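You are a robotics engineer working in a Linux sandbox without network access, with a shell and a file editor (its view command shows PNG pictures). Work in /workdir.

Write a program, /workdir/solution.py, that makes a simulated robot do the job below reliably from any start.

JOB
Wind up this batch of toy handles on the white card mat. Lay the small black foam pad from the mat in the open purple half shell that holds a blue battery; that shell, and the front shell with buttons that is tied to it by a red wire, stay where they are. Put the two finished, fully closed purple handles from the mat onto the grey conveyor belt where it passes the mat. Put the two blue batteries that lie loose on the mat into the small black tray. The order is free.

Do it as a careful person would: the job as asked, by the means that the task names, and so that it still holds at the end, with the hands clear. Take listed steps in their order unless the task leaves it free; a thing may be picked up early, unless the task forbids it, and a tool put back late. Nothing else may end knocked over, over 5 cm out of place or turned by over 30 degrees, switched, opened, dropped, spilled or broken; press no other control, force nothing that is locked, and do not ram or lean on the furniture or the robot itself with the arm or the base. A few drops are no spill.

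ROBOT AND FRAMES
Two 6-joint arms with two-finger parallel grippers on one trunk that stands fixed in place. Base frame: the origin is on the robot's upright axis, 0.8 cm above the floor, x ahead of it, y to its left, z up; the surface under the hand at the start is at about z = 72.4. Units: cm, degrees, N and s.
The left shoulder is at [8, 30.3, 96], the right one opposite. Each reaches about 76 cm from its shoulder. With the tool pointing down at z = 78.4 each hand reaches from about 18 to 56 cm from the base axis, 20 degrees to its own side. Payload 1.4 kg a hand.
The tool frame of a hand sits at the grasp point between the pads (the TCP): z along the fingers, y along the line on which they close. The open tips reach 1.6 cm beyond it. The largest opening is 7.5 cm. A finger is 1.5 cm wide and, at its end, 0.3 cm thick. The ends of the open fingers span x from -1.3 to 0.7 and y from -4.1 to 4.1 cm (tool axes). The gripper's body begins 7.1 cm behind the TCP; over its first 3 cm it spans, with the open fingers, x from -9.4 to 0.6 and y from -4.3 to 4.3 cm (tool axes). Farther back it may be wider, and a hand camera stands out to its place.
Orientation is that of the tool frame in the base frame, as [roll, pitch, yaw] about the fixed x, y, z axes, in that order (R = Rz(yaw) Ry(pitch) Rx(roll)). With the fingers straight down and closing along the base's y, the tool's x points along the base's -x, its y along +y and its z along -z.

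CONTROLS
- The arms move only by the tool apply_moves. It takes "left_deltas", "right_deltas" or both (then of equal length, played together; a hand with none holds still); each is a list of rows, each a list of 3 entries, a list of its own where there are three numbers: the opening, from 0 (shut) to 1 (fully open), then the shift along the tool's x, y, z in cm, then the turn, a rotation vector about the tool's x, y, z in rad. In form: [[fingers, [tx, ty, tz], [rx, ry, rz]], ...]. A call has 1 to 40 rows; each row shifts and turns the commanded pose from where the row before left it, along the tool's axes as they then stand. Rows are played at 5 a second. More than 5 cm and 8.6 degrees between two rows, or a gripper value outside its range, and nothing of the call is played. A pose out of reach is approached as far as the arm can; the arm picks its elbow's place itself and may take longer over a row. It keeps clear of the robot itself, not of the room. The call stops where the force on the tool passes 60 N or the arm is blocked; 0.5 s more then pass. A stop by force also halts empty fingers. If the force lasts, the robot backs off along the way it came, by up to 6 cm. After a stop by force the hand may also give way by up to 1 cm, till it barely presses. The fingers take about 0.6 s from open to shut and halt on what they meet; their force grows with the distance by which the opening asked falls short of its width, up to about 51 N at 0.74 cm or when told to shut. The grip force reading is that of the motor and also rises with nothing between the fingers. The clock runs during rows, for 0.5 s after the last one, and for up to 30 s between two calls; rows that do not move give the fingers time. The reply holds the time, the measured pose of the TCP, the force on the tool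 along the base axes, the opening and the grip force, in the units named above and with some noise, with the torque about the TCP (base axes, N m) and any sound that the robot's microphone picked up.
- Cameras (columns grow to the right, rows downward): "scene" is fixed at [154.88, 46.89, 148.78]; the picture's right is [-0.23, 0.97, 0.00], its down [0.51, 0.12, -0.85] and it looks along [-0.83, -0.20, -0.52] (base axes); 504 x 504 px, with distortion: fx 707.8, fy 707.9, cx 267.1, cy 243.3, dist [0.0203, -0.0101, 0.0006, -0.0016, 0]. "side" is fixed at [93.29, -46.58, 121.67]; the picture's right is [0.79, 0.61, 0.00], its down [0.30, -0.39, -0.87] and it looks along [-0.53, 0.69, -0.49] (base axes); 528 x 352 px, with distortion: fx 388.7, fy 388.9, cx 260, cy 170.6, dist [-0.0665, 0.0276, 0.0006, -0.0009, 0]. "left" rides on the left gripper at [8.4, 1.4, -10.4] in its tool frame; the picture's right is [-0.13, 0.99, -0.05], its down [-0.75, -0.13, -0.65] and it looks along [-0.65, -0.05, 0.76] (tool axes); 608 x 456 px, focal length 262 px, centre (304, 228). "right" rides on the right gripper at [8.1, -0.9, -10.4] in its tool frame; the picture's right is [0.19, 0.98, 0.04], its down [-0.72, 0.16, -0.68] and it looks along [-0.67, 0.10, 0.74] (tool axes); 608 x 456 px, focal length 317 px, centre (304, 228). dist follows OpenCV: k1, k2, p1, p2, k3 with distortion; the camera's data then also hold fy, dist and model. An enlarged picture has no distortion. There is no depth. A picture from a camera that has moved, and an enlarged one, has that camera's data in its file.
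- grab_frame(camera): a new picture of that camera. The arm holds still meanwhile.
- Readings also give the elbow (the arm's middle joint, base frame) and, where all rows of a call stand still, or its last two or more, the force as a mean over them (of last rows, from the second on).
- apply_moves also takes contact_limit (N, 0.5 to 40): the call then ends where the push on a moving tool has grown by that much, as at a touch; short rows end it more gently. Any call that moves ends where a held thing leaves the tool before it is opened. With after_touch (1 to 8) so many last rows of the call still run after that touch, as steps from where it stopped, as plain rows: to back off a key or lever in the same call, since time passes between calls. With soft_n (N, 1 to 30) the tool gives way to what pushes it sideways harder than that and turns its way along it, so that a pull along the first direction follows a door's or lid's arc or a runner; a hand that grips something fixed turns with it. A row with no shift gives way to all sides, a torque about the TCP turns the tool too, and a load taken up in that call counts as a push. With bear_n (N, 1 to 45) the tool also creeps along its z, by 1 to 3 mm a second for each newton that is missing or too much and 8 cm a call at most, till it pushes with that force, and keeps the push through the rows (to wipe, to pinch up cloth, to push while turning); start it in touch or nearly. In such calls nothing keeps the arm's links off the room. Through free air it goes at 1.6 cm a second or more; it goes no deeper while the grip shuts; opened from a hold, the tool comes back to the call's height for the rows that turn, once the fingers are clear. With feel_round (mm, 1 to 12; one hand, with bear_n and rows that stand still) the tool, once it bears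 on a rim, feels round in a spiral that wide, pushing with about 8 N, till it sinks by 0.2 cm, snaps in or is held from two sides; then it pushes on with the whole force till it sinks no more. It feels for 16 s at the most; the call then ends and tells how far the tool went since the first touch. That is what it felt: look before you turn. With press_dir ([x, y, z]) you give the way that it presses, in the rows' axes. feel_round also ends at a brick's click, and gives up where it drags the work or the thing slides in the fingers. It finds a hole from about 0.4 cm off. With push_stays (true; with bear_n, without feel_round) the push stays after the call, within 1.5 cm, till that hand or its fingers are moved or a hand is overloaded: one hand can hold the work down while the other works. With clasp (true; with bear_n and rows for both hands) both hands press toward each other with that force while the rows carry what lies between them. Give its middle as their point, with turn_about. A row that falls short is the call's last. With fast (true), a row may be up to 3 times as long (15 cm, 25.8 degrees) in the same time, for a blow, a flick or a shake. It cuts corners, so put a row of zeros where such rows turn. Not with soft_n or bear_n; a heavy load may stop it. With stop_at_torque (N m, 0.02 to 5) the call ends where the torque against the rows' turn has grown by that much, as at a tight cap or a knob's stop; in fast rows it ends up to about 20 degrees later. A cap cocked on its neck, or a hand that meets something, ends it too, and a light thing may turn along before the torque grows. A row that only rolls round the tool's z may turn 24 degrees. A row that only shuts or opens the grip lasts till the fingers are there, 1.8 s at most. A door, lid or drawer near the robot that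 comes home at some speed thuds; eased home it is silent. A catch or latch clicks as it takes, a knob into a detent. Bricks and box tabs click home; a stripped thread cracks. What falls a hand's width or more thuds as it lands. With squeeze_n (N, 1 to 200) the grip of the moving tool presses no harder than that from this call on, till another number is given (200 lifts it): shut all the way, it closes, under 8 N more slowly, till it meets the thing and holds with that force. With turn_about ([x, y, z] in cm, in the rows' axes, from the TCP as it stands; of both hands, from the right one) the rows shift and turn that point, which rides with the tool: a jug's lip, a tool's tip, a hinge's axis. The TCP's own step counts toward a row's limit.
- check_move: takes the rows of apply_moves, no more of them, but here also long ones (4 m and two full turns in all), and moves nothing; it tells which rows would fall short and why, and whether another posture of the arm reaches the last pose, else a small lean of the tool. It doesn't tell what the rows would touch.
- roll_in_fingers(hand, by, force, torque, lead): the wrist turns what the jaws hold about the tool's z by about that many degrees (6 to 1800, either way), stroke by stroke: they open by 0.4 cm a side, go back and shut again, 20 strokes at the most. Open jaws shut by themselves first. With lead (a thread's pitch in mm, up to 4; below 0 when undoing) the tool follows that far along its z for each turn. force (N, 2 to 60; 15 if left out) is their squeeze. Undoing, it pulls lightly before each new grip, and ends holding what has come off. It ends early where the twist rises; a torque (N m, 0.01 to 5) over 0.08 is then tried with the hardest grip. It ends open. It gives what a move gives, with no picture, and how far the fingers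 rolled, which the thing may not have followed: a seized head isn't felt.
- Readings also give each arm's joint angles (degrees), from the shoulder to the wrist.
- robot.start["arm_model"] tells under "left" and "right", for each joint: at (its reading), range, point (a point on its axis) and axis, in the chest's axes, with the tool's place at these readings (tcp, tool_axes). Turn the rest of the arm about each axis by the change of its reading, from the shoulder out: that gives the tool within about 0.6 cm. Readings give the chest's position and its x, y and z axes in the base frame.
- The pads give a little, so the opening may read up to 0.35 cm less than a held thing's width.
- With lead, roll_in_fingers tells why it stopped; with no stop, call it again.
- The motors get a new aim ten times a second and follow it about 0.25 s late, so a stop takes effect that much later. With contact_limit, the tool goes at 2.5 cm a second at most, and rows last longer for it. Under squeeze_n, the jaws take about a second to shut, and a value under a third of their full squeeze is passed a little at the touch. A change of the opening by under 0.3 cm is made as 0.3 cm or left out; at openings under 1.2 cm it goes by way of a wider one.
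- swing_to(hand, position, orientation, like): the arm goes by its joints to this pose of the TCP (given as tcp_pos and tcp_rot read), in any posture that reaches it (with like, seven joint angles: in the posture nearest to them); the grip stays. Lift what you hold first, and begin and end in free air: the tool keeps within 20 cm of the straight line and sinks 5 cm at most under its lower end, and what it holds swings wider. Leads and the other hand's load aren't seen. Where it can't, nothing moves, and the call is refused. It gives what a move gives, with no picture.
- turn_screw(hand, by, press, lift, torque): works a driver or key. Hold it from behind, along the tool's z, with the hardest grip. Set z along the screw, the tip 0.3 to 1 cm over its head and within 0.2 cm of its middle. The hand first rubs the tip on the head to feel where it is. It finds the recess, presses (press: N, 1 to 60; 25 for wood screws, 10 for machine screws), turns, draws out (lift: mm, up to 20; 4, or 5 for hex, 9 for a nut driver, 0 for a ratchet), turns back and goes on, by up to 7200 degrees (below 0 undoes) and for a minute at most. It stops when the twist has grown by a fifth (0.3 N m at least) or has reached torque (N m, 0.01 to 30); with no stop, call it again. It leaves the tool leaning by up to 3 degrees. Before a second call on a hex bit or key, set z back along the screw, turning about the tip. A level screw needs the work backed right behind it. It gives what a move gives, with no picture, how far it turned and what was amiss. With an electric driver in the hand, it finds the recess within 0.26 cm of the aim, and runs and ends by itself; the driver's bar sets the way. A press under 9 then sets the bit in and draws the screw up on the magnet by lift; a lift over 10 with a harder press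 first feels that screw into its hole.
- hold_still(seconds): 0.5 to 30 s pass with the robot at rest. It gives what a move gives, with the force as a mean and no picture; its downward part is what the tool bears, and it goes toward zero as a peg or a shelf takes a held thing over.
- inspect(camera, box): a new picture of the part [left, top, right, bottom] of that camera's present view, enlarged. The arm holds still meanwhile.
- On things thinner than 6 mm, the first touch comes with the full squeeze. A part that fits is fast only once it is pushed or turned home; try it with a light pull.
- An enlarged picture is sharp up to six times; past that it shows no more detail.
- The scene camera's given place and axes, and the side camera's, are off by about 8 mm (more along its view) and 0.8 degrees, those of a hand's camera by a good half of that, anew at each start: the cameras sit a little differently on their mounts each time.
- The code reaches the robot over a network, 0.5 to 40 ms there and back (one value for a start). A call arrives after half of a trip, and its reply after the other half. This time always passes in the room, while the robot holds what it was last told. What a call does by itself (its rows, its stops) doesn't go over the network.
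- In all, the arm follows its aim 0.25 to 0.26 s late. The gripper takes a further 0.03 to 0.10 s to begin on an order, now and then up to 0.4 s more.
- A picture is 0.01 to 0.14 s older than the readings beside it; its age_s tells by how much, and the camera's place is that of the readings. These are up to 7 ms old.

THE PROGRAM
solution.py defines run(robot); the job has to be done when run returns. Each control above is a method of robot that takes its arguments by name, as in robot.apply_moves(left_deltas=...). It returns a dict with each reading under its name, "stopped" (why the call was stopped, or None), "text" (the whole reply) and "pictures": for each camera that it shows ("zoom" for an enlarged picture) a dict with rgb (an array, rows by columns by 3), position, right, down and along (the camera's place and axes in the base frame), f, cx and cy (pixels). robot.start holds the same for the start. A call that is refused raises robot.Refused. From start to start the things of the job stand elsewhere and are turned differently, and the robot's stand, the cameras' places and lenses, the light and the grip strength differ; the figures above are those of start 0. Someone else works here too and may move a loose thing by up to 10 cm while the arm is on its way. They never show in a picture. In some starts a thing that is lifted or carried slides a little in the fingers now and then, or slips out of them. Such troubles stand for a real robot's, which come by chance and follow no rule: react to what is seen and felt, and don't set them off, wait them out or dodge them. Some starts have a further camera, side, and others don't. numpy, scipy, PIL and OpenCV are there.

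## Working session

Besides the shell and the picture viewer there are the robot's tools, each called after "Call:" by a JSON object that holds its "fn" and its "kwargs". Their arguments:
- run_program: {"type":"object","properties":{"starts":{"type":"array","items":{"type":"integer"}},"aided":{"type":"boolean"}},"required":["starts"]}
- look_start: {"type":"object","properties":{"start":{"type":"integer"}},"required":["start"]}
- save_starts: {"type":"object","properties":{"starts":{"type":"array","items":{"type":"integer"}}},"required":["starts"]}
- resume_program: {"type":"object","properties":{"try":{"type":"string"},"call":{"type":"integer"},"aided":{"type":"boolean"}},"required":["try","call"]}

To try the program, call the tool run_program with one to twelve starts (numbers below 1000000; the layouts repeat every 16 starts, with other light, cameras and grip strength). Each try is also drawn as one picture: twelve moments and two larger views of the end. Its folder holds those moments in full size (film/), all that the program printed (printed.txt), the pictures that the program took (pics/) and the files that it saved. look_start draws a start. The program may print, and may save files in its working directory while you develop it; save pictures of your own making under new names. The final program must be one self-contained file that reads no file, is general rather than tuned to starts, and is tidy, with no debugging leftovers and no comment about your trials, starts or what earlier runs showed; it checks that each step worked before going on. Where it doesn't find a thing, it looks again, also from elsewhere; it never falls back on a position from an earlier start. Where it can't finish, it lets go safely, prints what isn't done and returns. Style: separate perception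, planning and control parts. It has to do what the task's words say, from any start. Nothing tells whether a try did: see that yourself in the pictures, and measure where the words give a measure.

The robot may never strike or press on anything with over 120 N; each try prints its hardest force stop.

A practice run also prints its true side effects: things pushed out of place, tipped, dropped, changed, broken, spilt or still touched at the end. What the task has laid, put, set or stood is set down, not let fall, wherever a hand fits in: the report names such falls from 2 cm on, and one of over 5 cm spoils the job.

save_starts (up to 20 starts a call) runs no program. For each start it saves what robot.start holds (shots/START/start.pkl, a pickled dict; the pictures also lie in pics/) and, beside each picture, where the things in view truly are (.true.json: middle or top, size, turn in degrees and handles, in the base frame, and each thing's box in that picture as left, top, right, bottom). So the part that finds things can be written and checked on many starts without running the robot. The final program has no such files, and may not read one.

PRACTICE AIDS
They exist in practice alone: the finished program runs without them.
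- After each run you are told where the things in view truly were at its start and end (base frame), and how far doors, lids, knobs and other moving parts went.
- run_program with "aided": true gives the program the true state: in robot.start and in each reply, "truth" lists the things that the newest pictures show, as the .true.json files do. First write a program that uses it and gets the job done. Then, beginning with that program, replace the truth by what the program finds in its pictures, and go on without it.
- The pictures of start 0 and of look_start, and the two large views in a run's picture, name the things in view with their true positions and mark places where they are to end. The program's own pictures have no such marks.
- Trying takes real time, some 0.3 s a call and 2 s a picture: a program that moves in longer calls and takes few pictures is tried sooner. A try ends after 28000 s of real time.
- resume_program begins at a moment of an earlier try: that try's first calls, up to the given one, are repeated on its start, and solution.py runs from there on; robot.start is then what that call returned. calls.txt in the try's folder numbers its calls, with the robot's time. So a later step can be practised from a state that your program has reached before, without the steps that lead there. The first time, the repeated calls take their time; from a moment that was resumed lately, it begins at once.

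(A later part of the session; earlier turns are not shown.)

```bash
cd /workdir && mkdir -p view && cat > tl.py <<'E'
import pickle, json, numpy as np, cv2, glob, os
def load(s):
    st=pickle.load(open(f'/workdir/shots/{s}/start.pkl','rb'))
    tr=json.load(open(f'/workdir/shots/{s}/pics/000_scene.true.json'))['things']
    return st,tr
def sheet(imgs,cols,fn,labels=None):
    h=max(i.shape[0] for i in imgs); w=max(i.shape[1] for i in imgs)
    rows=(len(imgs)+cols-1)//cols
    S=np.zeros((rows*h,cols*w,3),np.uint8)
    for k,i in enumerate(imgs):
        i=np.ascontiguousarray(i)
        if labels: cv2.putText(i,str(labels[k]),(4,16),0,0.6,(255,255,0),2)
        S[k//cols*h:k//cols*h+i.shape[0],k%cols*w:k%cols*w+i.shape[1]]=i
    cv2.imwrite(fn,S[...,::-1])
E
python3 -c "
from tl import *
for s in range(20):
    st,tr=load(s)
    print('==',s,st['left_tcp_pos'],st['right_tcp_pos'],list(st['pictures']), [round(st['pictures'][c]['f']) for c in st['pictures']], st['pictures']['scene']['position'])
    for t in tr:
        if 'tape' in t['name'] or 'button' in t['name']: continue
        print('   ',t['name'],t.get('centre',t.get('top')),t.get('size',t.get('corners')),t.get('yaw'),t.get('tilt'))
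" > view/all.txt; head -c 22000 view/all.txt
python3 -c "
from tl import *
for b in range(0,16,4):
  sheet([cv2.resize(load(s)[0]['pictures']['scene']['rgb'][130:430],None,fx=1.9,fy=1.9,interpolation=cv2.INTER_CUBIC) for s in range(b,b+4)],2,f'view/scene{b}.png',range(b,b+4))
"
```

```text
== 0 [32.8, 35.27, 91.73] [27.18, 0.38, 91.79] ['scene', 'right', 'left', 'side'] [708, 317, 262, 389] [154.88  46.89 148.78]
    foam pad [41.5, 39.0, 73.1] [[42.7, 37.7, 73.3], [41.5, 40.7, 73.3], [40.2, 40.2, 72.8], [41.5, 37.2, 72.8]] None None
    toy handle number one [39.2, 27.1, 73.2] [3.6, 16.4, 1.8] -76.0 2
    finished handle number twelve [52.2, 17.5, 74.1] [3.6, 17.2, 3.5] 180.0 2
    conveyor belt [69.0, 28.5, 72.3] [56.3, 26.3] -85.0 None
    finished handle number fourteen [27.3, 16.2, 74.1] [3.6, 17.2, 3.5] 7.0 2
    spare battery [37.1, 12.7, 73.2] [1.3, 4.8, 1.3] 40.0 0
    small parts tray [29.8, -3.1, 72.6] [4.7, 10.6] 178.0 None
    spare battery [42.7, 12.1, 73.2] [1.3, 4.8, 1.3] 38.0 0
    small parts tray [29.8, -3.1, 73.2] [6.0, 11.9, 1.7] 178.0 0
    card mat [38.2, 29.9, 72.5] [46.0, 29.1] -83.0 None
    battery [40.3, 27.4, 73.6] [1.3, 4.8, 1.3] -76.0 2
    battery lead [36.9, 24.7, 73.5] [[37.9, 26.7, 73.8], [37.6, 26.7, 73.8], [36.6, 22.5, 73.2], [36.6, 22.5, 73.2]] None None
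== 1 [32.24, 23.09, 93.94] [26.6, -5.82, 97.3] ['scene', 'right', 'left', 'side'] [481, 310, 274, 449] [101.07 -31.51 149.96]
    foam pad [41.7, 25.3, 75.3] [[42.6, 23.8, 75.6], [42.0, 27.0, 75.5], [40.7, 26.8, 75.1], [41.3, 23.5, 75.1]] None None
    toy handle number one [37.1, 14.0, 75.5] [3.6, 16.6, 1.8] -87.0 2
    finished handle number twelve [24.4, 4.9, 76.4] [3.6, 17.3, 3.6] -176.0 2
    conveyor belt [66.9, 9.6, 74.5] [56.8, 26.5] -96.0 None
    finished handle number fourteen [48.8, 4.0, 76.4] [3.6, 17.3, 3.6] 161.0 2
    spare battery [36.4, 2.1, 75.4] [1.3, 4.8, 1.3] -132.0 0
    small parts tray [34.6, -12.8, 74.8] [4.7, 10.7] -99.0 None
    spare battery [29.4, 5.2, 75.4] [1.3, 4.8, 1.3] -5.0 0
    card mat [36.7, 16.9, 74.8] [46.4, 29.3] -94.0 None
    battery [38.2, 14.0, 75.8] [1.3, 4.8, 1.3] -87.0 2
    battery lead [34.4, 12.0, 75.7] [[35.8, 13.9, 76.0], [35.5, 13.8, 76.1], [33.7, 9.9, 75.5], [33.7, 9.9, 75.5]] None None
== 2 [26.39, 6.44, 100.57] [24.41, -11.94, 103.37] ['scene', 'right', 'left', 'side'] [708, 283, 260, 440] [137.19 -77.84 160.33]
    foam pad [48.8, 14.4, 81.6] [[49.9, 12.8, 81.9], [49.1, 16.3, 81.8], [47.7, 15.9, 81.3], [48.5, 12.4, 81.3]] None None
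    toy handle number one [44.3, 1.9, 81.8] [3.9, 18.0, 1.9] -85.0 2
    finished handle number twelve [57.0, -3.6, 82.8] [3.9, 18.8, 3.9] -22.0 2
    conveyor belt [76.8, -1.7, 80.7] [61.6, 28.8] -94.0 None
    finished handle number fourteen [29.4, -7.6, 82.8] [3.9, 18.8, 3.9] -8.0 2
    spare battery [37.6, -12.3, 81.7] [1.4, 5.2, 1.4] 37.0 0
    small parts tray [44.8, -26.7, 81.0] [5.1, 11.6] -91.0 None
    spare battery [49.8, -16.4, 81.7] [1.4, 5.2, 1.4] -148.0 0
    battery lead [41.4, -0.3, 82.0] [[42.8, 1.8, 82.4], [42.5, 1.7, 82.4], [40.7, -2.6, 81.7], [40.7, -2.6, 81.7]] None None
== 3 [32.1, 23.13, 98.47] [33.14, -4.11, 90.96] ['scene', 'right', 'left', 'side'] [565, 270, 260, 472] [ 87.84  56.1  160.26]
    foam pad [42.4, 31.4, 72.3] [[43.5, 30.0, 72.6], [42.5, 33.1, 72.6], [41.3, 32.7, 72.1], [42.2, 29.6, 72.1]] None None
    toy handle number one [39.0, 20.0, 72.5] [3.5, 16.1, 1.7] -82.0 2
    finished handle number twelve [25.6, 14.8, 73.4] [3.5, 16.9, 3.5] 11.0 2
    conveyor belt [68.3, 18.4, 71.6] [55.3, 25.8] -90.0 None
    finished handle number fourteen [51.4, 8.7, 73.4] [3.5, 16.9, 3.5] -4.0 2
    spare battery [34.3, 8.5, 72.5] [1.3, 4.7, 1.3] -24.0 0
    small parts tray [40.9, -6.3, 71.9] [4.6, 10.4] -89.0 None
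    spare battery [33.8, 2.8, 72.5] [1.3, 4.7, 1.3] -51.0 0
    small parts tray [40.9, -6.3, 72.5] [5.9, 11.7, 1.7] -89.0 0
    wire tool rest [41.7, -13.7, 74.3] [5.4, 14.7, 5.5] -89.0 2
    spare back shell [38.5, -20.6, 72.6] [3.5, 16.1, 1.7] -97.0 2
== 4 [39.88, 29.79, 88.87] [39.83, -30.27, 88.8] ['scene', 'right', 'left', 'side'] [542, 264, 267, 458] [ -5.04  98.03 192.65]
    foam pad [26.6, 72.5, 85.2] [[28.6, 72.2, 85.5], [25.4, 74.1, 85.5], [24.6, 72.9, 85.0], [27.9, 70.9, 85.0]] None None
    toy handle number one [32.6, 60.1, 85.4] [4.1, 18.7, 2.0] -39.0 2
    finished handle number twelve [51.9, 56.9, 86.5] [4.1, 19.6, 4.0] 47.0 2
    conveyor belt [59.0, 81.7, 84.4] [64.2, 30.0] -48.0 None
    finished handle number fourteen [29.8, 42.6, 86.5] [4.1, 19.6, 4.0] 43.0 2
    spare battery [38.2, 45.0, 85.4] [1.5, 5.5, 1.5] 145.0 0
    small parts tray [53.6, 38.9, 84.7] [5.4, 12.1] 128.0 None
    spare battery [48.3, 48.9, 85.4] [1.5, 5.5, 1.5] 23.0 0
    small parts tray [53.6, 38.9, 85.4] [6.8, 13.6, 1.9] 128.0 0
    wire tool rest [61.4, 33.4, 87.2] [5.5, 15.2, 5.6] -46.0 2
    spare back shell [62.3, 24.7, 85.5] [4.1, 18.7, 2.0] -46.0 2
== 5 [35.46, 17.24, 93.2] [25.96, -7.97, 99.0] ['scene', 'right', 'left', 'side'] [498, 318, 258, 476] [111.22 -26.66 143.96]
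    foam pad [44.9, 25.0, 74.6] [[45.8, 23.5, 74.8], [45.2, 26.7, 74.8], [43.9, 26.5, 74.3], [44.5, 23.2, 74.3]] None None
    toy handle number one [40.2, 13.9, 74.7] [3.6, 16.4, 1.8] -88.0 2
    finished handle number twelve [26.9, 6.4, 75.6] [3.6, 17.1, 3.5] 2.0 2
    conveyor belt [69.6, 9.1, 73.8] [56.1, 26.2] -97.0 None
    finished handle number fourteen [51.8, 0.2, 75.6] [3.6, 17.1, 3.5] 5.0 2
    spare battery [32.6, -4.6, 74.7] [1.3, 4.8, 1.3] 157.0 0
    small parts tray [28.1, -12.5, 74.1] [4.7, 10.6] 81.0 None
    spare battery [35.5, 4.9, 74.7] [1.3, 4.8, 1.3] -5.0 0
    battery lead [37.5, 12.0, 75.0] [[38.8, 13.8, 75.3], [38.6, 13.8, 75.3], [36.7, 9.9, 74.7], [36.7, 9.9, 74.7]] None None
    battery [41.3, 13.9, 75.1] [1.3, 4.8, 1.3] -88.0 2
    front shell [39.5, 9.8, 75.1] [3.6, 17.1, 2.1] -92.0 0
    card mat [39.8, 16.8, 74.0] [45.8, 29.0] -95.0 None
== 6 [26.2, 8.16, 100.69] [30.42, -13.53, 100.67] ['scene', 'right', 'left', 'side'] [694, 264, 301, 462] [141.58  18.55 193.64]
    foam pad [47.9, 21.6, 81.7] [[49.2, 20.2, 82.0], [47.9, 23.6, 82.0], [46.6, 23.0, 81.5], [47.9, 19.7, 81.5]] None None
    toy handle number one [45.1, 8.7, 81.9] [3.9, 18.0, 1.9] -77.0 2
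    finished handle number twelve [59.5, -5.3, 82.9] [3.9, 18.8, 3.9] 5.0 2
    conveyor belt [77.8, 9.5, 80.9] [61.7, 28.8] -86.0 None
    finished handle number fourteen [32.5, -3.9, 82.9] [3.9, 18.8, 3.9] 5.0 2
    spare battery [44.5, -9.2, 81.8] [1.4, 5.2, 1.4] 121.0 0
    small parts tray [49.4, -21.0, 81.2] [5.1, 11.6] 95.0 None
    spare battery [54.0, -6.0, 81.8] [1.4, 5.2, 1.4] 170.0 0
== 7 [49.66, 29.75, 88.07] [39.9, -30.3, 88.49] ['scene', 'right', 'left', 'side'] [523, 266, 292, 449] [  1.81  85.68 190.48]
    foam pad [34.7, 61.6, 85.0] [[36.6, 61.2, 85.3], [33.5, 63.3, 85.2], [32.7, 62.0, 84.7], [35.8, 60.0, 84.7]] None None
    toy handle number one [40.2, 49.0, 85.2] [4.1, 18.7, 2.0] -41.0 2
    finished handle number twelve [60.1, 48.0, 86.2] [4.1, 19.6, 4.0] 30.0 2
    conveyor belt [67.3, 69.6, 84.1] [64.2, 29.9] -50.0 None
    finished handle number fourteen [35.2, 31.9, 86.2] [4.1, 19.6, 4.0] 44.0 2
    spare battery [46.6, 29.5, 85.1] [1.5, 5.5, 1.5] -109.0 0
    small parts tray [54.4, 15.2, 84.4] [5.3, 12.1] 41.0 None
    spare battery [60.0, 38.8, 85.1] [1.5, 5.5, 1.5] -39.0 0
    small parts tray [54.4, 15.2, 85.2] [6.8, 13.6, 1.9] 41.0 0
== 8 [29.97, 25.62, 101.76] [39.74, -29.94, 88.45] ['scene', 'right', 'left', 'side'] [480, 254, 292, 436] [122.99 -10.42 150.9 ]
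    foam pad [44.7, 33.6, 82.8] [[46.0, 32.1, 83.1], [44.9, 35.5, 83.1], [43.5, 35.1, 82.6], [44.6, 31.6, 82.6]] None None
    toy handle number one [41.2, 20.5, 83.0] [4.0, 18.3, 2.0] -80.0 2
    finished handle number twelve [28.1, 8.4, 84.0] [4.0, 19.2, 4.0] -172.0 2
    conveyor belt [74.6, 19.7, 82.0] [62.8, 29.3] -89.0 None
    finished handle number fourteen [54.8, 5.9, 84.0] [4.0, 19.2, 4.0] -170.0 2
    spare battery [47.8, 7.1, 82.9] [1.5, 5.3, 1.5] -78.0 0
    small parts tray [35.0, -10.8, 82.3] [5.2, 11.8] -86.0 None
    spare battery [39.6, 10.6, 83.0] [1.5, 5.3, 1.5] -23.0 0
    shell tray [39.4, -31.3, 84.4] [18.0, 26.4, 4.7] -87.0 0
    spare back shell [38.1, -29.3, 83.0] [4.0, 18.3, 2.0] 93.0 2
    cracked back shell [40.8, -33.6, 83.0] [4.0, 18.3, 2.0] -87.0 2
    spare back shell [40.7, -25.1, 83.0] [4.0, 18.3, 2.0] -87.0 2
    spare back shell [38.2, -37.8, 83.1] [4.0, 18.3, 2.0] 92.0 3
    wire tool rest [45.5, -17.7, 84.8] [5.6, 15.4, 5.7] -87.0 2
    small parts tray [35.0, -10.8, 83.0] [6.7, 13.3, 1.9] -86.0 0
== 9 [28.09, 18.09, 102.36] [40.03, -29.71, 88.86] ['scene', 'right', 'left', 'side'] [484, 275, 286, 416] [117.81  35.87 157.72]
    foam pad [48.1, 33.4, 83.4] [[49.2, 31.7, 83.6], [48.4, 35.3, 83.6], [46.9, 35.0, 83.1], [47.8, 31.4, 83.1]] None None
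    toy handle number one [43.3, 20.6, 83.6] [4.0, 18.5, 2.0] -85.0 2
    finished handle number twelve [56.0, 11.2, 84.6] [4.0, 19.3, 4.0] -179.0 2
    conveyor belt [76.7, 16.5, 82.5] [63.3, 29.6] -94.0 None
    finished handle number fourteen [28.2, 10.8, 84.6] [4.0, 19.3, 4.0] -7.0 2
    spare battery [47.2, 4.5, 83.5] [1.5, 5.4, 1.5] -160.0 0
    small parts tray [42.5, -9.2, 82.8] [5.3, 11.9] -87.0 None
    spare battery [37.9, 8.6, 83.5] [1.5, 5.4, 1.5] -24.0 0
    shell tray [35.7, -31.6, 85.0] [18.2, 26.6, 4.7] -95.0 0
    spare back shell [37.8, -25.6, 83.6] [4.0, 18.5, 2.0] -95.0 2
    spare back shell [34.7, -29.6, 83.6] [4.0, 18.5, 2.0] 85.0 2
    cracked back shell [36.8, -34.1, 83.6] [4.0, 18.5, 2.0] -95.0 2
    spare back shell [33.7, -38.0, 83.6] [4.0, 18.5, 2.0] 84.0 2
    wire tool rest [43.9, -18.1, 85.4] [5.7, 15.7, 5.8] -92.0 2
== 10 [33.23, 28.46, 95.32] [27.13, -2.12, 92.48] ['scene', 'right', 'left', 'side'] [577, 299, 286, 384] [115.97  52.85 134.04]
    foam pad [40.9, 29.8, 73.8] [[42.0, 28.4, 74.0], [41.1, 31.5, 74.0], [39.8, 31.2, 73.6], [40.7, 28.0, 73.6]] None None
    toy handle number one [37.3, 18.4, 74.0] [3.5, 16.2, 1.8] -82.0 2
    finished handle number twelve [50.1, 12.7, 74.9] [3.5, 17.0, 3.5] 169.0 2
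    conveyor belt [66.8, 16.3, 73.0] [55.6, 26.0] -91.0 None
    finished handle number fourteen [24.1, 10.5, 74.9] [3.5, 17.0, 3.5] 0.0 2
    spare battery [30.9, -0.7, 73.9] [1.3, 4.7, 1.3] 47.0 0
    small parts tray [38.7, -7.9, 73.3] [4.6, 10.5] -93.0 None
    spare battery [37.3, 1.9, 73.9] [1.3, 4.7, 1.3] 146.0 0
    small parts tray [38.7, -7.9, 74.0] [5.9, 11.8, 1.7] -93.0 0
    card mat [36.7, 21.2, 73.3] [45.4, 28.7] -89.0 None
== 11 [39.37, 30.31, 89.07] [39.87, -30.31, 88.53] ['scene', 'right', 'left', 'side'] [492, 296, 263, 454] [134.31 -14.77 163.05]
    foam pad [56.6, 14.7, 84.7] [[57.7, 13.0, 85.0], [57.1, 16.7, 84.9], [55.6, 16.4, 84.4], [56.2, 12.7, 84.4]] None None
    toy handle number one [51.2, 2.0, 84.9] [4.1, 18.8, 2.0] -88.0 2
    finished handle number twelve [35.5, -8.5, 85.9] [4.1, 19.6, 4.0] 174.0 2
    conveyor belt [84.9, -3.7, 83.8] [64.3, 30.0] -97.0 None
    finished handle number fourteen [63.6, -16.5, 85.9] [4.1, 19.6, 4.0] 163.0 2
    spare battery [53.3, -15.5, 84.8] [1.5, 5.5, 1.5] 93.0 0
    small parts tray [47.2, -27.6, 84.1] [5.4, 12.1] -93.0 None
    spare battery [59.1, -10.9, 84.8] [1.5, 5.5, 1.5] -130.0 0
    small parts tray [47.2, -27.6, 84.9] [6.9, 13.6, 1.9] -93.0 0
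    wire tool rest [50.0, -37.3, 86.7] [5.8, 15.9, 5.9] -95.0 2
    spare back shell [44.0, -43.7, 84.9] [4.1, 18.8, 2.0] -95.0 2
    spare back shell [40.8, -47.6, 84.9] [4.1, 18.8, 2.0] 85.0 2
== 12 [29.86, 25.64, 101.92] [26.82, -4.74, 101.89] ['scene', 'right', 'left', 'side'] [550, 256, 304, 396] [132.29  23.8  155.81]
    foam pad [47.8, 37.8, 82.9] [[49.1, 36.3, 83.2], [47.9, 39.8, 83.2], [46.5, 39.3, 82.6], [47.7, 35.8, 82.6]] None None
    toy handle number one [44.6, 24.5, 83.1] [4.0, 18.6, 2.0] -79.0 2
    finished handle number twelve [58.0, 15.0, 84.1] [4.0, 19.5, 4.0] 171.0 2
    conveyor belt [78.4, 24.4, 82.0] [63.7, 29.7] -88.0 None
    finished handle number fourteen [30.3, 16.1, 84.1] [4.0, 19.5, 4.0] 3.0 2
    spare battery [40.0, 2.8, 83.0] [1.5, 5.4, 1.5] -103.0 0
    small parts tray [47.0, -6.5, 82.3] [5.3, 12.0] -85.0 None
    spare battery [42.8, 12.1, 83.0] [1.5, 5.4, 1.5] -97.0 0
== 13 [31.28, 24.2, 100.59] [26.27, -7.0, 100.65] ['scene', 'right', 'left', 'side'] [504, 263, 309, 388] [102.17 -36.61 164.63]
    foam pad [51.5, 29.7, 81.7] [[52.9, 28.4, 82.0], [51.5, 31.7, 82.0], [50.2, 31.1, 81.5], [51.6, 27.8, 81.5]] None None
    toy handle number one [49.4, 16.7, 81.9] [3.9, 18.0, 1.9] -74.0 2
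    finished handle number twelve [37.0, 4.6, 82.9] [3.9, 18.8, 3.9] -168.0 2
    conveyor belt [82.0, 19.0, 80.9] [61.6, 28.7] -83.0 None
    finished handle number fourteen [63.1, 6.6, 82.9] [3.9, 18.8, 3.9] 170.0 2
    spare battery [44.1, 2.1, 81.9] [1.4, 5.2, 1.4] 9.0 0
    small parts tray [55.6, -12.6, 81.2] [5.1, 11.6] -85.0 None
    spare battery [48.8, 1.0, 81.9] [1.4, 5.2, 1.4] -164.0 0
== 14 [30.25, 25.25, 103.19] [39.95, -30.04, 88.57] ['scene', 'right', 'left', 'side'] [489, 300, 293, 449] [127.65  36.42 155.96]
    foam pad [50.6, 37.5, 84.1] [[52.0, 36.0, 84.4], [50.6, 39.5, 84.4], [49.2, 39.0, 83.9], [50.6, 35.5, 83.9]] None None
    toy handle number one [47.8, 24.0, 84.3] [4.1, 18.7, 2.0] -77.0 2
    finished handle number twelve [33.4, 17.3, 85.4] [4.1, 19.6, 4.0] -173.0 2
    conveyor belt [81.9, 25.1, 83.3] [64.2, 30.0] -85.0 None
    finished handle number fourteen [61.5, 13.2, 85.4] [4.1, 19.6, 4.0] 177.0 2
    spare battery [41.9, 6.7, 84.3] [1.5, 5.5, 1.5] 106.0 0
    small parts tray [50.4, -6.9, 83.6] [5.4, 12.1] -89.0 None
    spare battery [53.0, 10.5, 84.3] [1.5, 5.5, 1.5] 92.0 0
    spare back shell [47.5, -26.7, 84.4] [4.1, 18.7, 2.0] 97.0 2
    shell tray [49.0, -28.5, 85.8] [18.4, 27.0, 4.8] -83.0 0
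    spare back shell [48.2, -35.3, 84.4] [4.1, 18.7, 2.0] 96.0 3
    cracked back shell [50.5, -30.8, 84.4] [4.1, 18.7, 2.0] -83.0 2
    spare back shell [49.8, -22.1, 84.4] [4.1, 18.7, 2.0] -83.0 2
== 15 [31.21, 24.22, 102.4] [39.82, -29.72, 88.42] ['scene', 'right', 'left', 'side'] [524, 318, 262, 420] [ 96.07 -47.31 151.45]
    foam pad [44.6, 37.4, 83.4] [[45.9, 35.8, 83.7], [44.8, 39.4, 83.6], [43.4, 39.0, 83.1], [44.4, 35.4, 83.1]] None None
    toy handle number one [40.6, 24.3, 83.6] [4.0, 18.6, 2.0] -82.0 2
    finished handle number twelve [23.6, 12.9, 84.6] [4.0, 19.4, 4.0] -3.0 2
    conveyor belt [74.3, 22.2, 82.5] [63.7, 29.7] -91.0 None
    finished handle number fourteen [54.3, 11.8, 84.6] [4.0, 19.4, 4.0] -176.0 2
    spare battery [32.6, 8.4, 83.5] [1.5, 5.4, 1.5] -164.0 0
    small parts tray [42.6, -6.2, 82.8] [5.3, 12.0] -87.0 None
    spare battery [46.4, 12.0, 83.5] [1.5, 5.4, 1.5] -5.0 0
    cracked back shell [38.1, -30.0, 83.6] [4.0, 18.6, 2.0] -89.0 2
    shell tray [36.8, -27.7, 85.0] [18.3, 26.7, 4.8] -89.0 0
    spare back shell [35.6, -25.7, 83.6] [4.0, 18.6, 2.0] 91.0 2
    spare back shell [35.4, -34.2, 83.6] [4.0, 18.6, 2.0] 91.0 3
    spare back shell [38.3, -21.4, 83.6] [4.0, 18.6, 2.0] -89.0 2
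    wire tool rest [43.6, -14.4, 85.6] [6.2, 17.0, 6.3] -88.0 2
== 16 [29.97, 32.42, 91.64] [27.17, -0.62, 91.84] ['scene', 'right', 'left', 'side'] [600, 296, 294, 458] [ 96.84  55.57 157.18]
    foam pad [41.5, 39.0, 73.1] [[42.7, 37.7, 73.3], [41.5, 40.7, 73.3], [40.2, 40.2, 72.8], [41.5, 37.2, 72.8]] None None
    toy handle number one [39.2, 27.1, 73.2] [3.6, 16.4, 1.8] -76.0 2
    finished handle number twelve [52.2, 17.5, 74.1] [3.6, 17.2, 3.5] 180.0 2
    conveyor belt [69.0, 28.5, 72.3] [56.3, 26.3] -85.0 None
    finished handle number fourteen [27.3, 16.2, 74.1] [3.6, 17.2, 3.5] 7.0 2
    spare battery [37.1, 12.7, 73.2] [1.3, 4.8, 1.3] 40.0 0
    small parts tray [29.8, -3.1, 72.6] [4.7, 10.6] 178.0 None
    spare battery [42.7, 12.1, 73.2] [1.3, 4.8, 1.3] 38.0 0
    small parts tray [29.8, -3.1, 73.2] [6.0, 11.9, 1.7] 178.0 0
    battery lead [36.9, 24.7, 73.5] [[37.9, 26.8, 73.8], [37.6, 26.7, 73.8], [36.6, 22.5, 73.2], [36.6, 22.5, 73.2]] None None
    card mat [38.2, 29.9, 72.5] [46.0, 29.1] -83.0 None
== 17 [34.54, 19.34, 94.07] [26.03, -7.83, 98.2] ['scene', 'right', 'left', 'side'] [584, 312, 304, 449] [120.11   8.   143.72]
    foam pad [41.7, 25.3, 75.3] [[42.6, 23.8, 75.6], [42.0, 27.0, 75.5], [40.7, 26.8, 75.1], [41.3, 23.5, 75.1]] None None
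    toy handle number one [37.1, 14.0, 75.5] [3.6, 16.6, 1.8] -87.0 2
    finished handle number twelve [24.4, 4.9, 76.4] [3.6, 17.3, 3.6] -176.0 2
    conveyor belt [66.9, 9.6, 74.5] [56.8, 26.5] -96.0 None
    finished handle number fourteen [48.8, 4.0, 76.4] [3.6, 17.3, 3.6] 161.0 2
    spare battery [36.4, 2.1, 75.4] [1.3, 4.8, 1.3] -132.0 0
    small parts tray [34.6, -12.8, 74.8] [4.7, 10.7] -99.0 None
    spare battery [29.4, 5.2, 75.4] [1.3, 4.8, 1.3] -5.0 0
    battery [38.2, 14.0, 75.8] [1.3, 4.8, 1.3] -87.0 2
    card mat [36.7, 16.9, 74.8] [46.4, 29.3] -94.0 None
    battery lead [34.4, 12.0, 75.7] [[35.8, 13.9, 76.0], [35.5, 13.8, 76.1], [33.7, 9.9, 75.5], [33.7, 9.9, 75.5]] None None
    front shell [36.4, 9.8, 75.9] [3.6, 17.3, 2.2] -91.0 0
== 18 [26.59, 6.48, 100.54] [29.32, -15.62, 100.47] ['scene', 'right', 'left', 'side'] [507, 257, 310, 368] [113.29  31.07 164.77]
    foam pad [48.8, 14.4, 81.6] [[49.9, 12.8, 81.9], [49.1, 16.3, 81.8], [47.7, 15.9, 81.3], [48.5, 12.4, 81.3]] None None
    toy handle number one [44.3, 1.9, 81.8] [3.9, 18.0, 1.9] -85.0 2
    finished handle number twelve [57.0, -3.6, 82.8] [3.9, 18.8, 3.9] -22.0 2
    conveyor belt [76.8, -1.7, 80.7] [61.6, 28.8] -94.0 None
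    finished handle number fourteen [29.4, -7.6, 82.8] [3.9, 18.8, 3.9] -8.0 2
    spare battery [37.6, -12.3, 81.7] [1.4, 5.2, 1.4] 37.0 0
    small parts tray [44.8, -26.7, 81.0] [5.1, 11.6] -91.0 None
    spare battery [49.8, -16.4, 81.7] [1.4, 5.2, 1.4] -148.0 0
    battery lead [41.4, -0.3, 82.0] [[42.8, 1.8, 82.4], [42.5, 1.7, 82.4], [40.7, -2.6, 81.7], [40.7, -2.6, 81.7]] None None
== 19 [29.78, 25.89, 96.71] [27.3, -1.3, 90.94] ['scene', 'right', 'left', 'side'] [562, 259, 281, 458] [ 81.75  90.16 132.63]
    foam pad [42.4, 31.4, 72.3] [[43.4, 30.0, 72.6], [42.5, 33.1, 72.6], [41.3, 32.8, 72.1], [42.2, 29.7, 72.1]] None None
    toy handle number one [39.0, 20.0, 72.5] [3.5, 16.1, 1.7] -82.0 2
    finished handle number twelve [25.5, 14.8, 73.4] [3.5, 16.9, 3.5] 11.0 2
    conveyor belt [68.2, 18.4, 71.6] [55.3, 25.8] -90.0 None
    finished handle number fourteen [51.4, 8.7, 73.4] [3.5, 16.9, 3.5] -4.0 2
    spare battery [34.3, 8.5, 72.5] [1.3, 4.7, 1.3] -24.0 0
    small parts tray [40.9, -6.3, 71.9] [4.6, 10.4] -89.0 None
    spare battery [33.8, 2.8, 72.5] [1.3, 4.7, 1.3] -51.0 0
    small parts tray [40.9, -6.3, 72.5] [5.9, 11.7, 1.7] -89.0 0
    wire tool rest [41.7, -13.7, 74.3] [5.4, 14.7, 5.5] -88.0 2
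```

View /workdir/view/scene0.png

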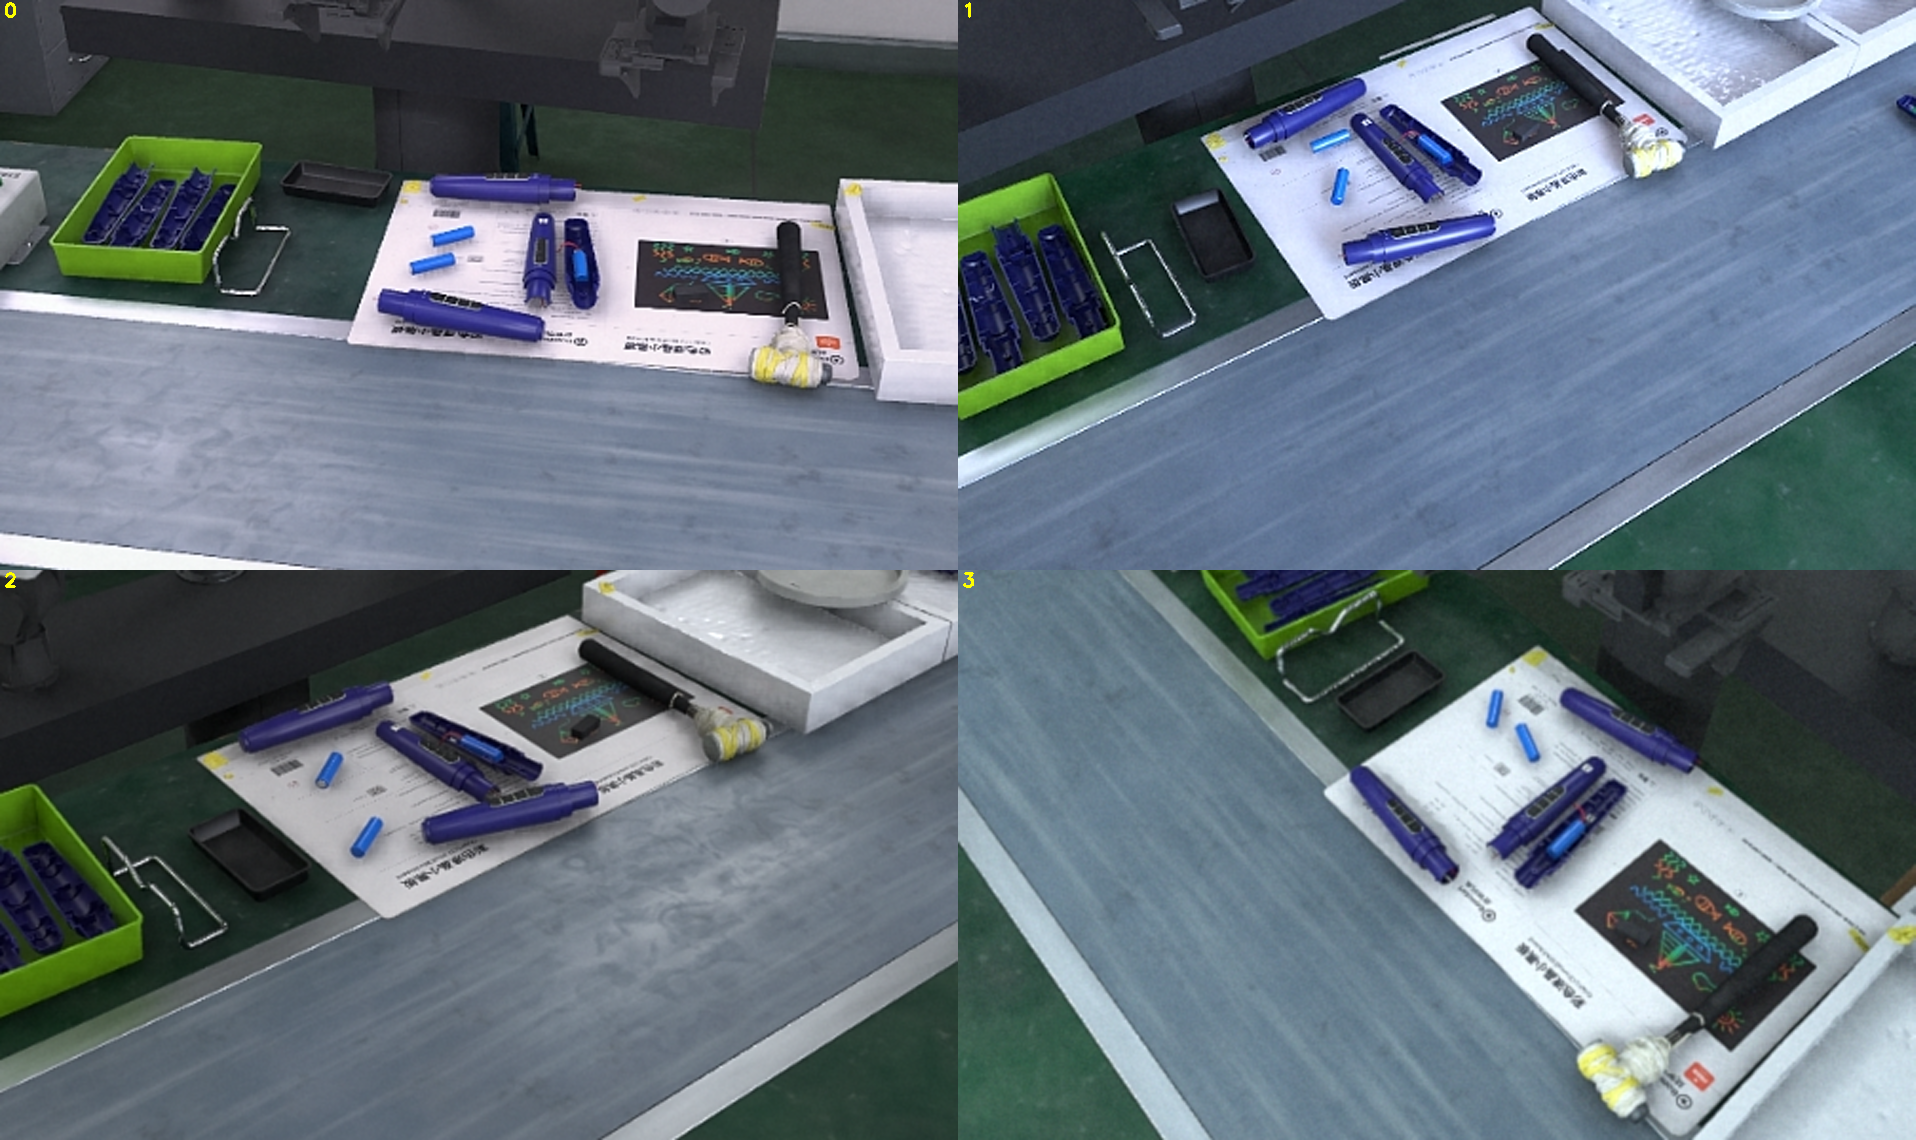

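```bash
cd /workdir && python3 -c "
from tl import *
sheet([load(s)[0]['pictures']['scene']['rgb'] for s in range(4,16)],4,f'view/sceneall.png',range(4,16))
sheet([load(s)[0]['pictures']['side']['rgb'] for s in range(4,16)],4,f'view/sideall.png',range(4,16))
"
```

```text
(no output)
```

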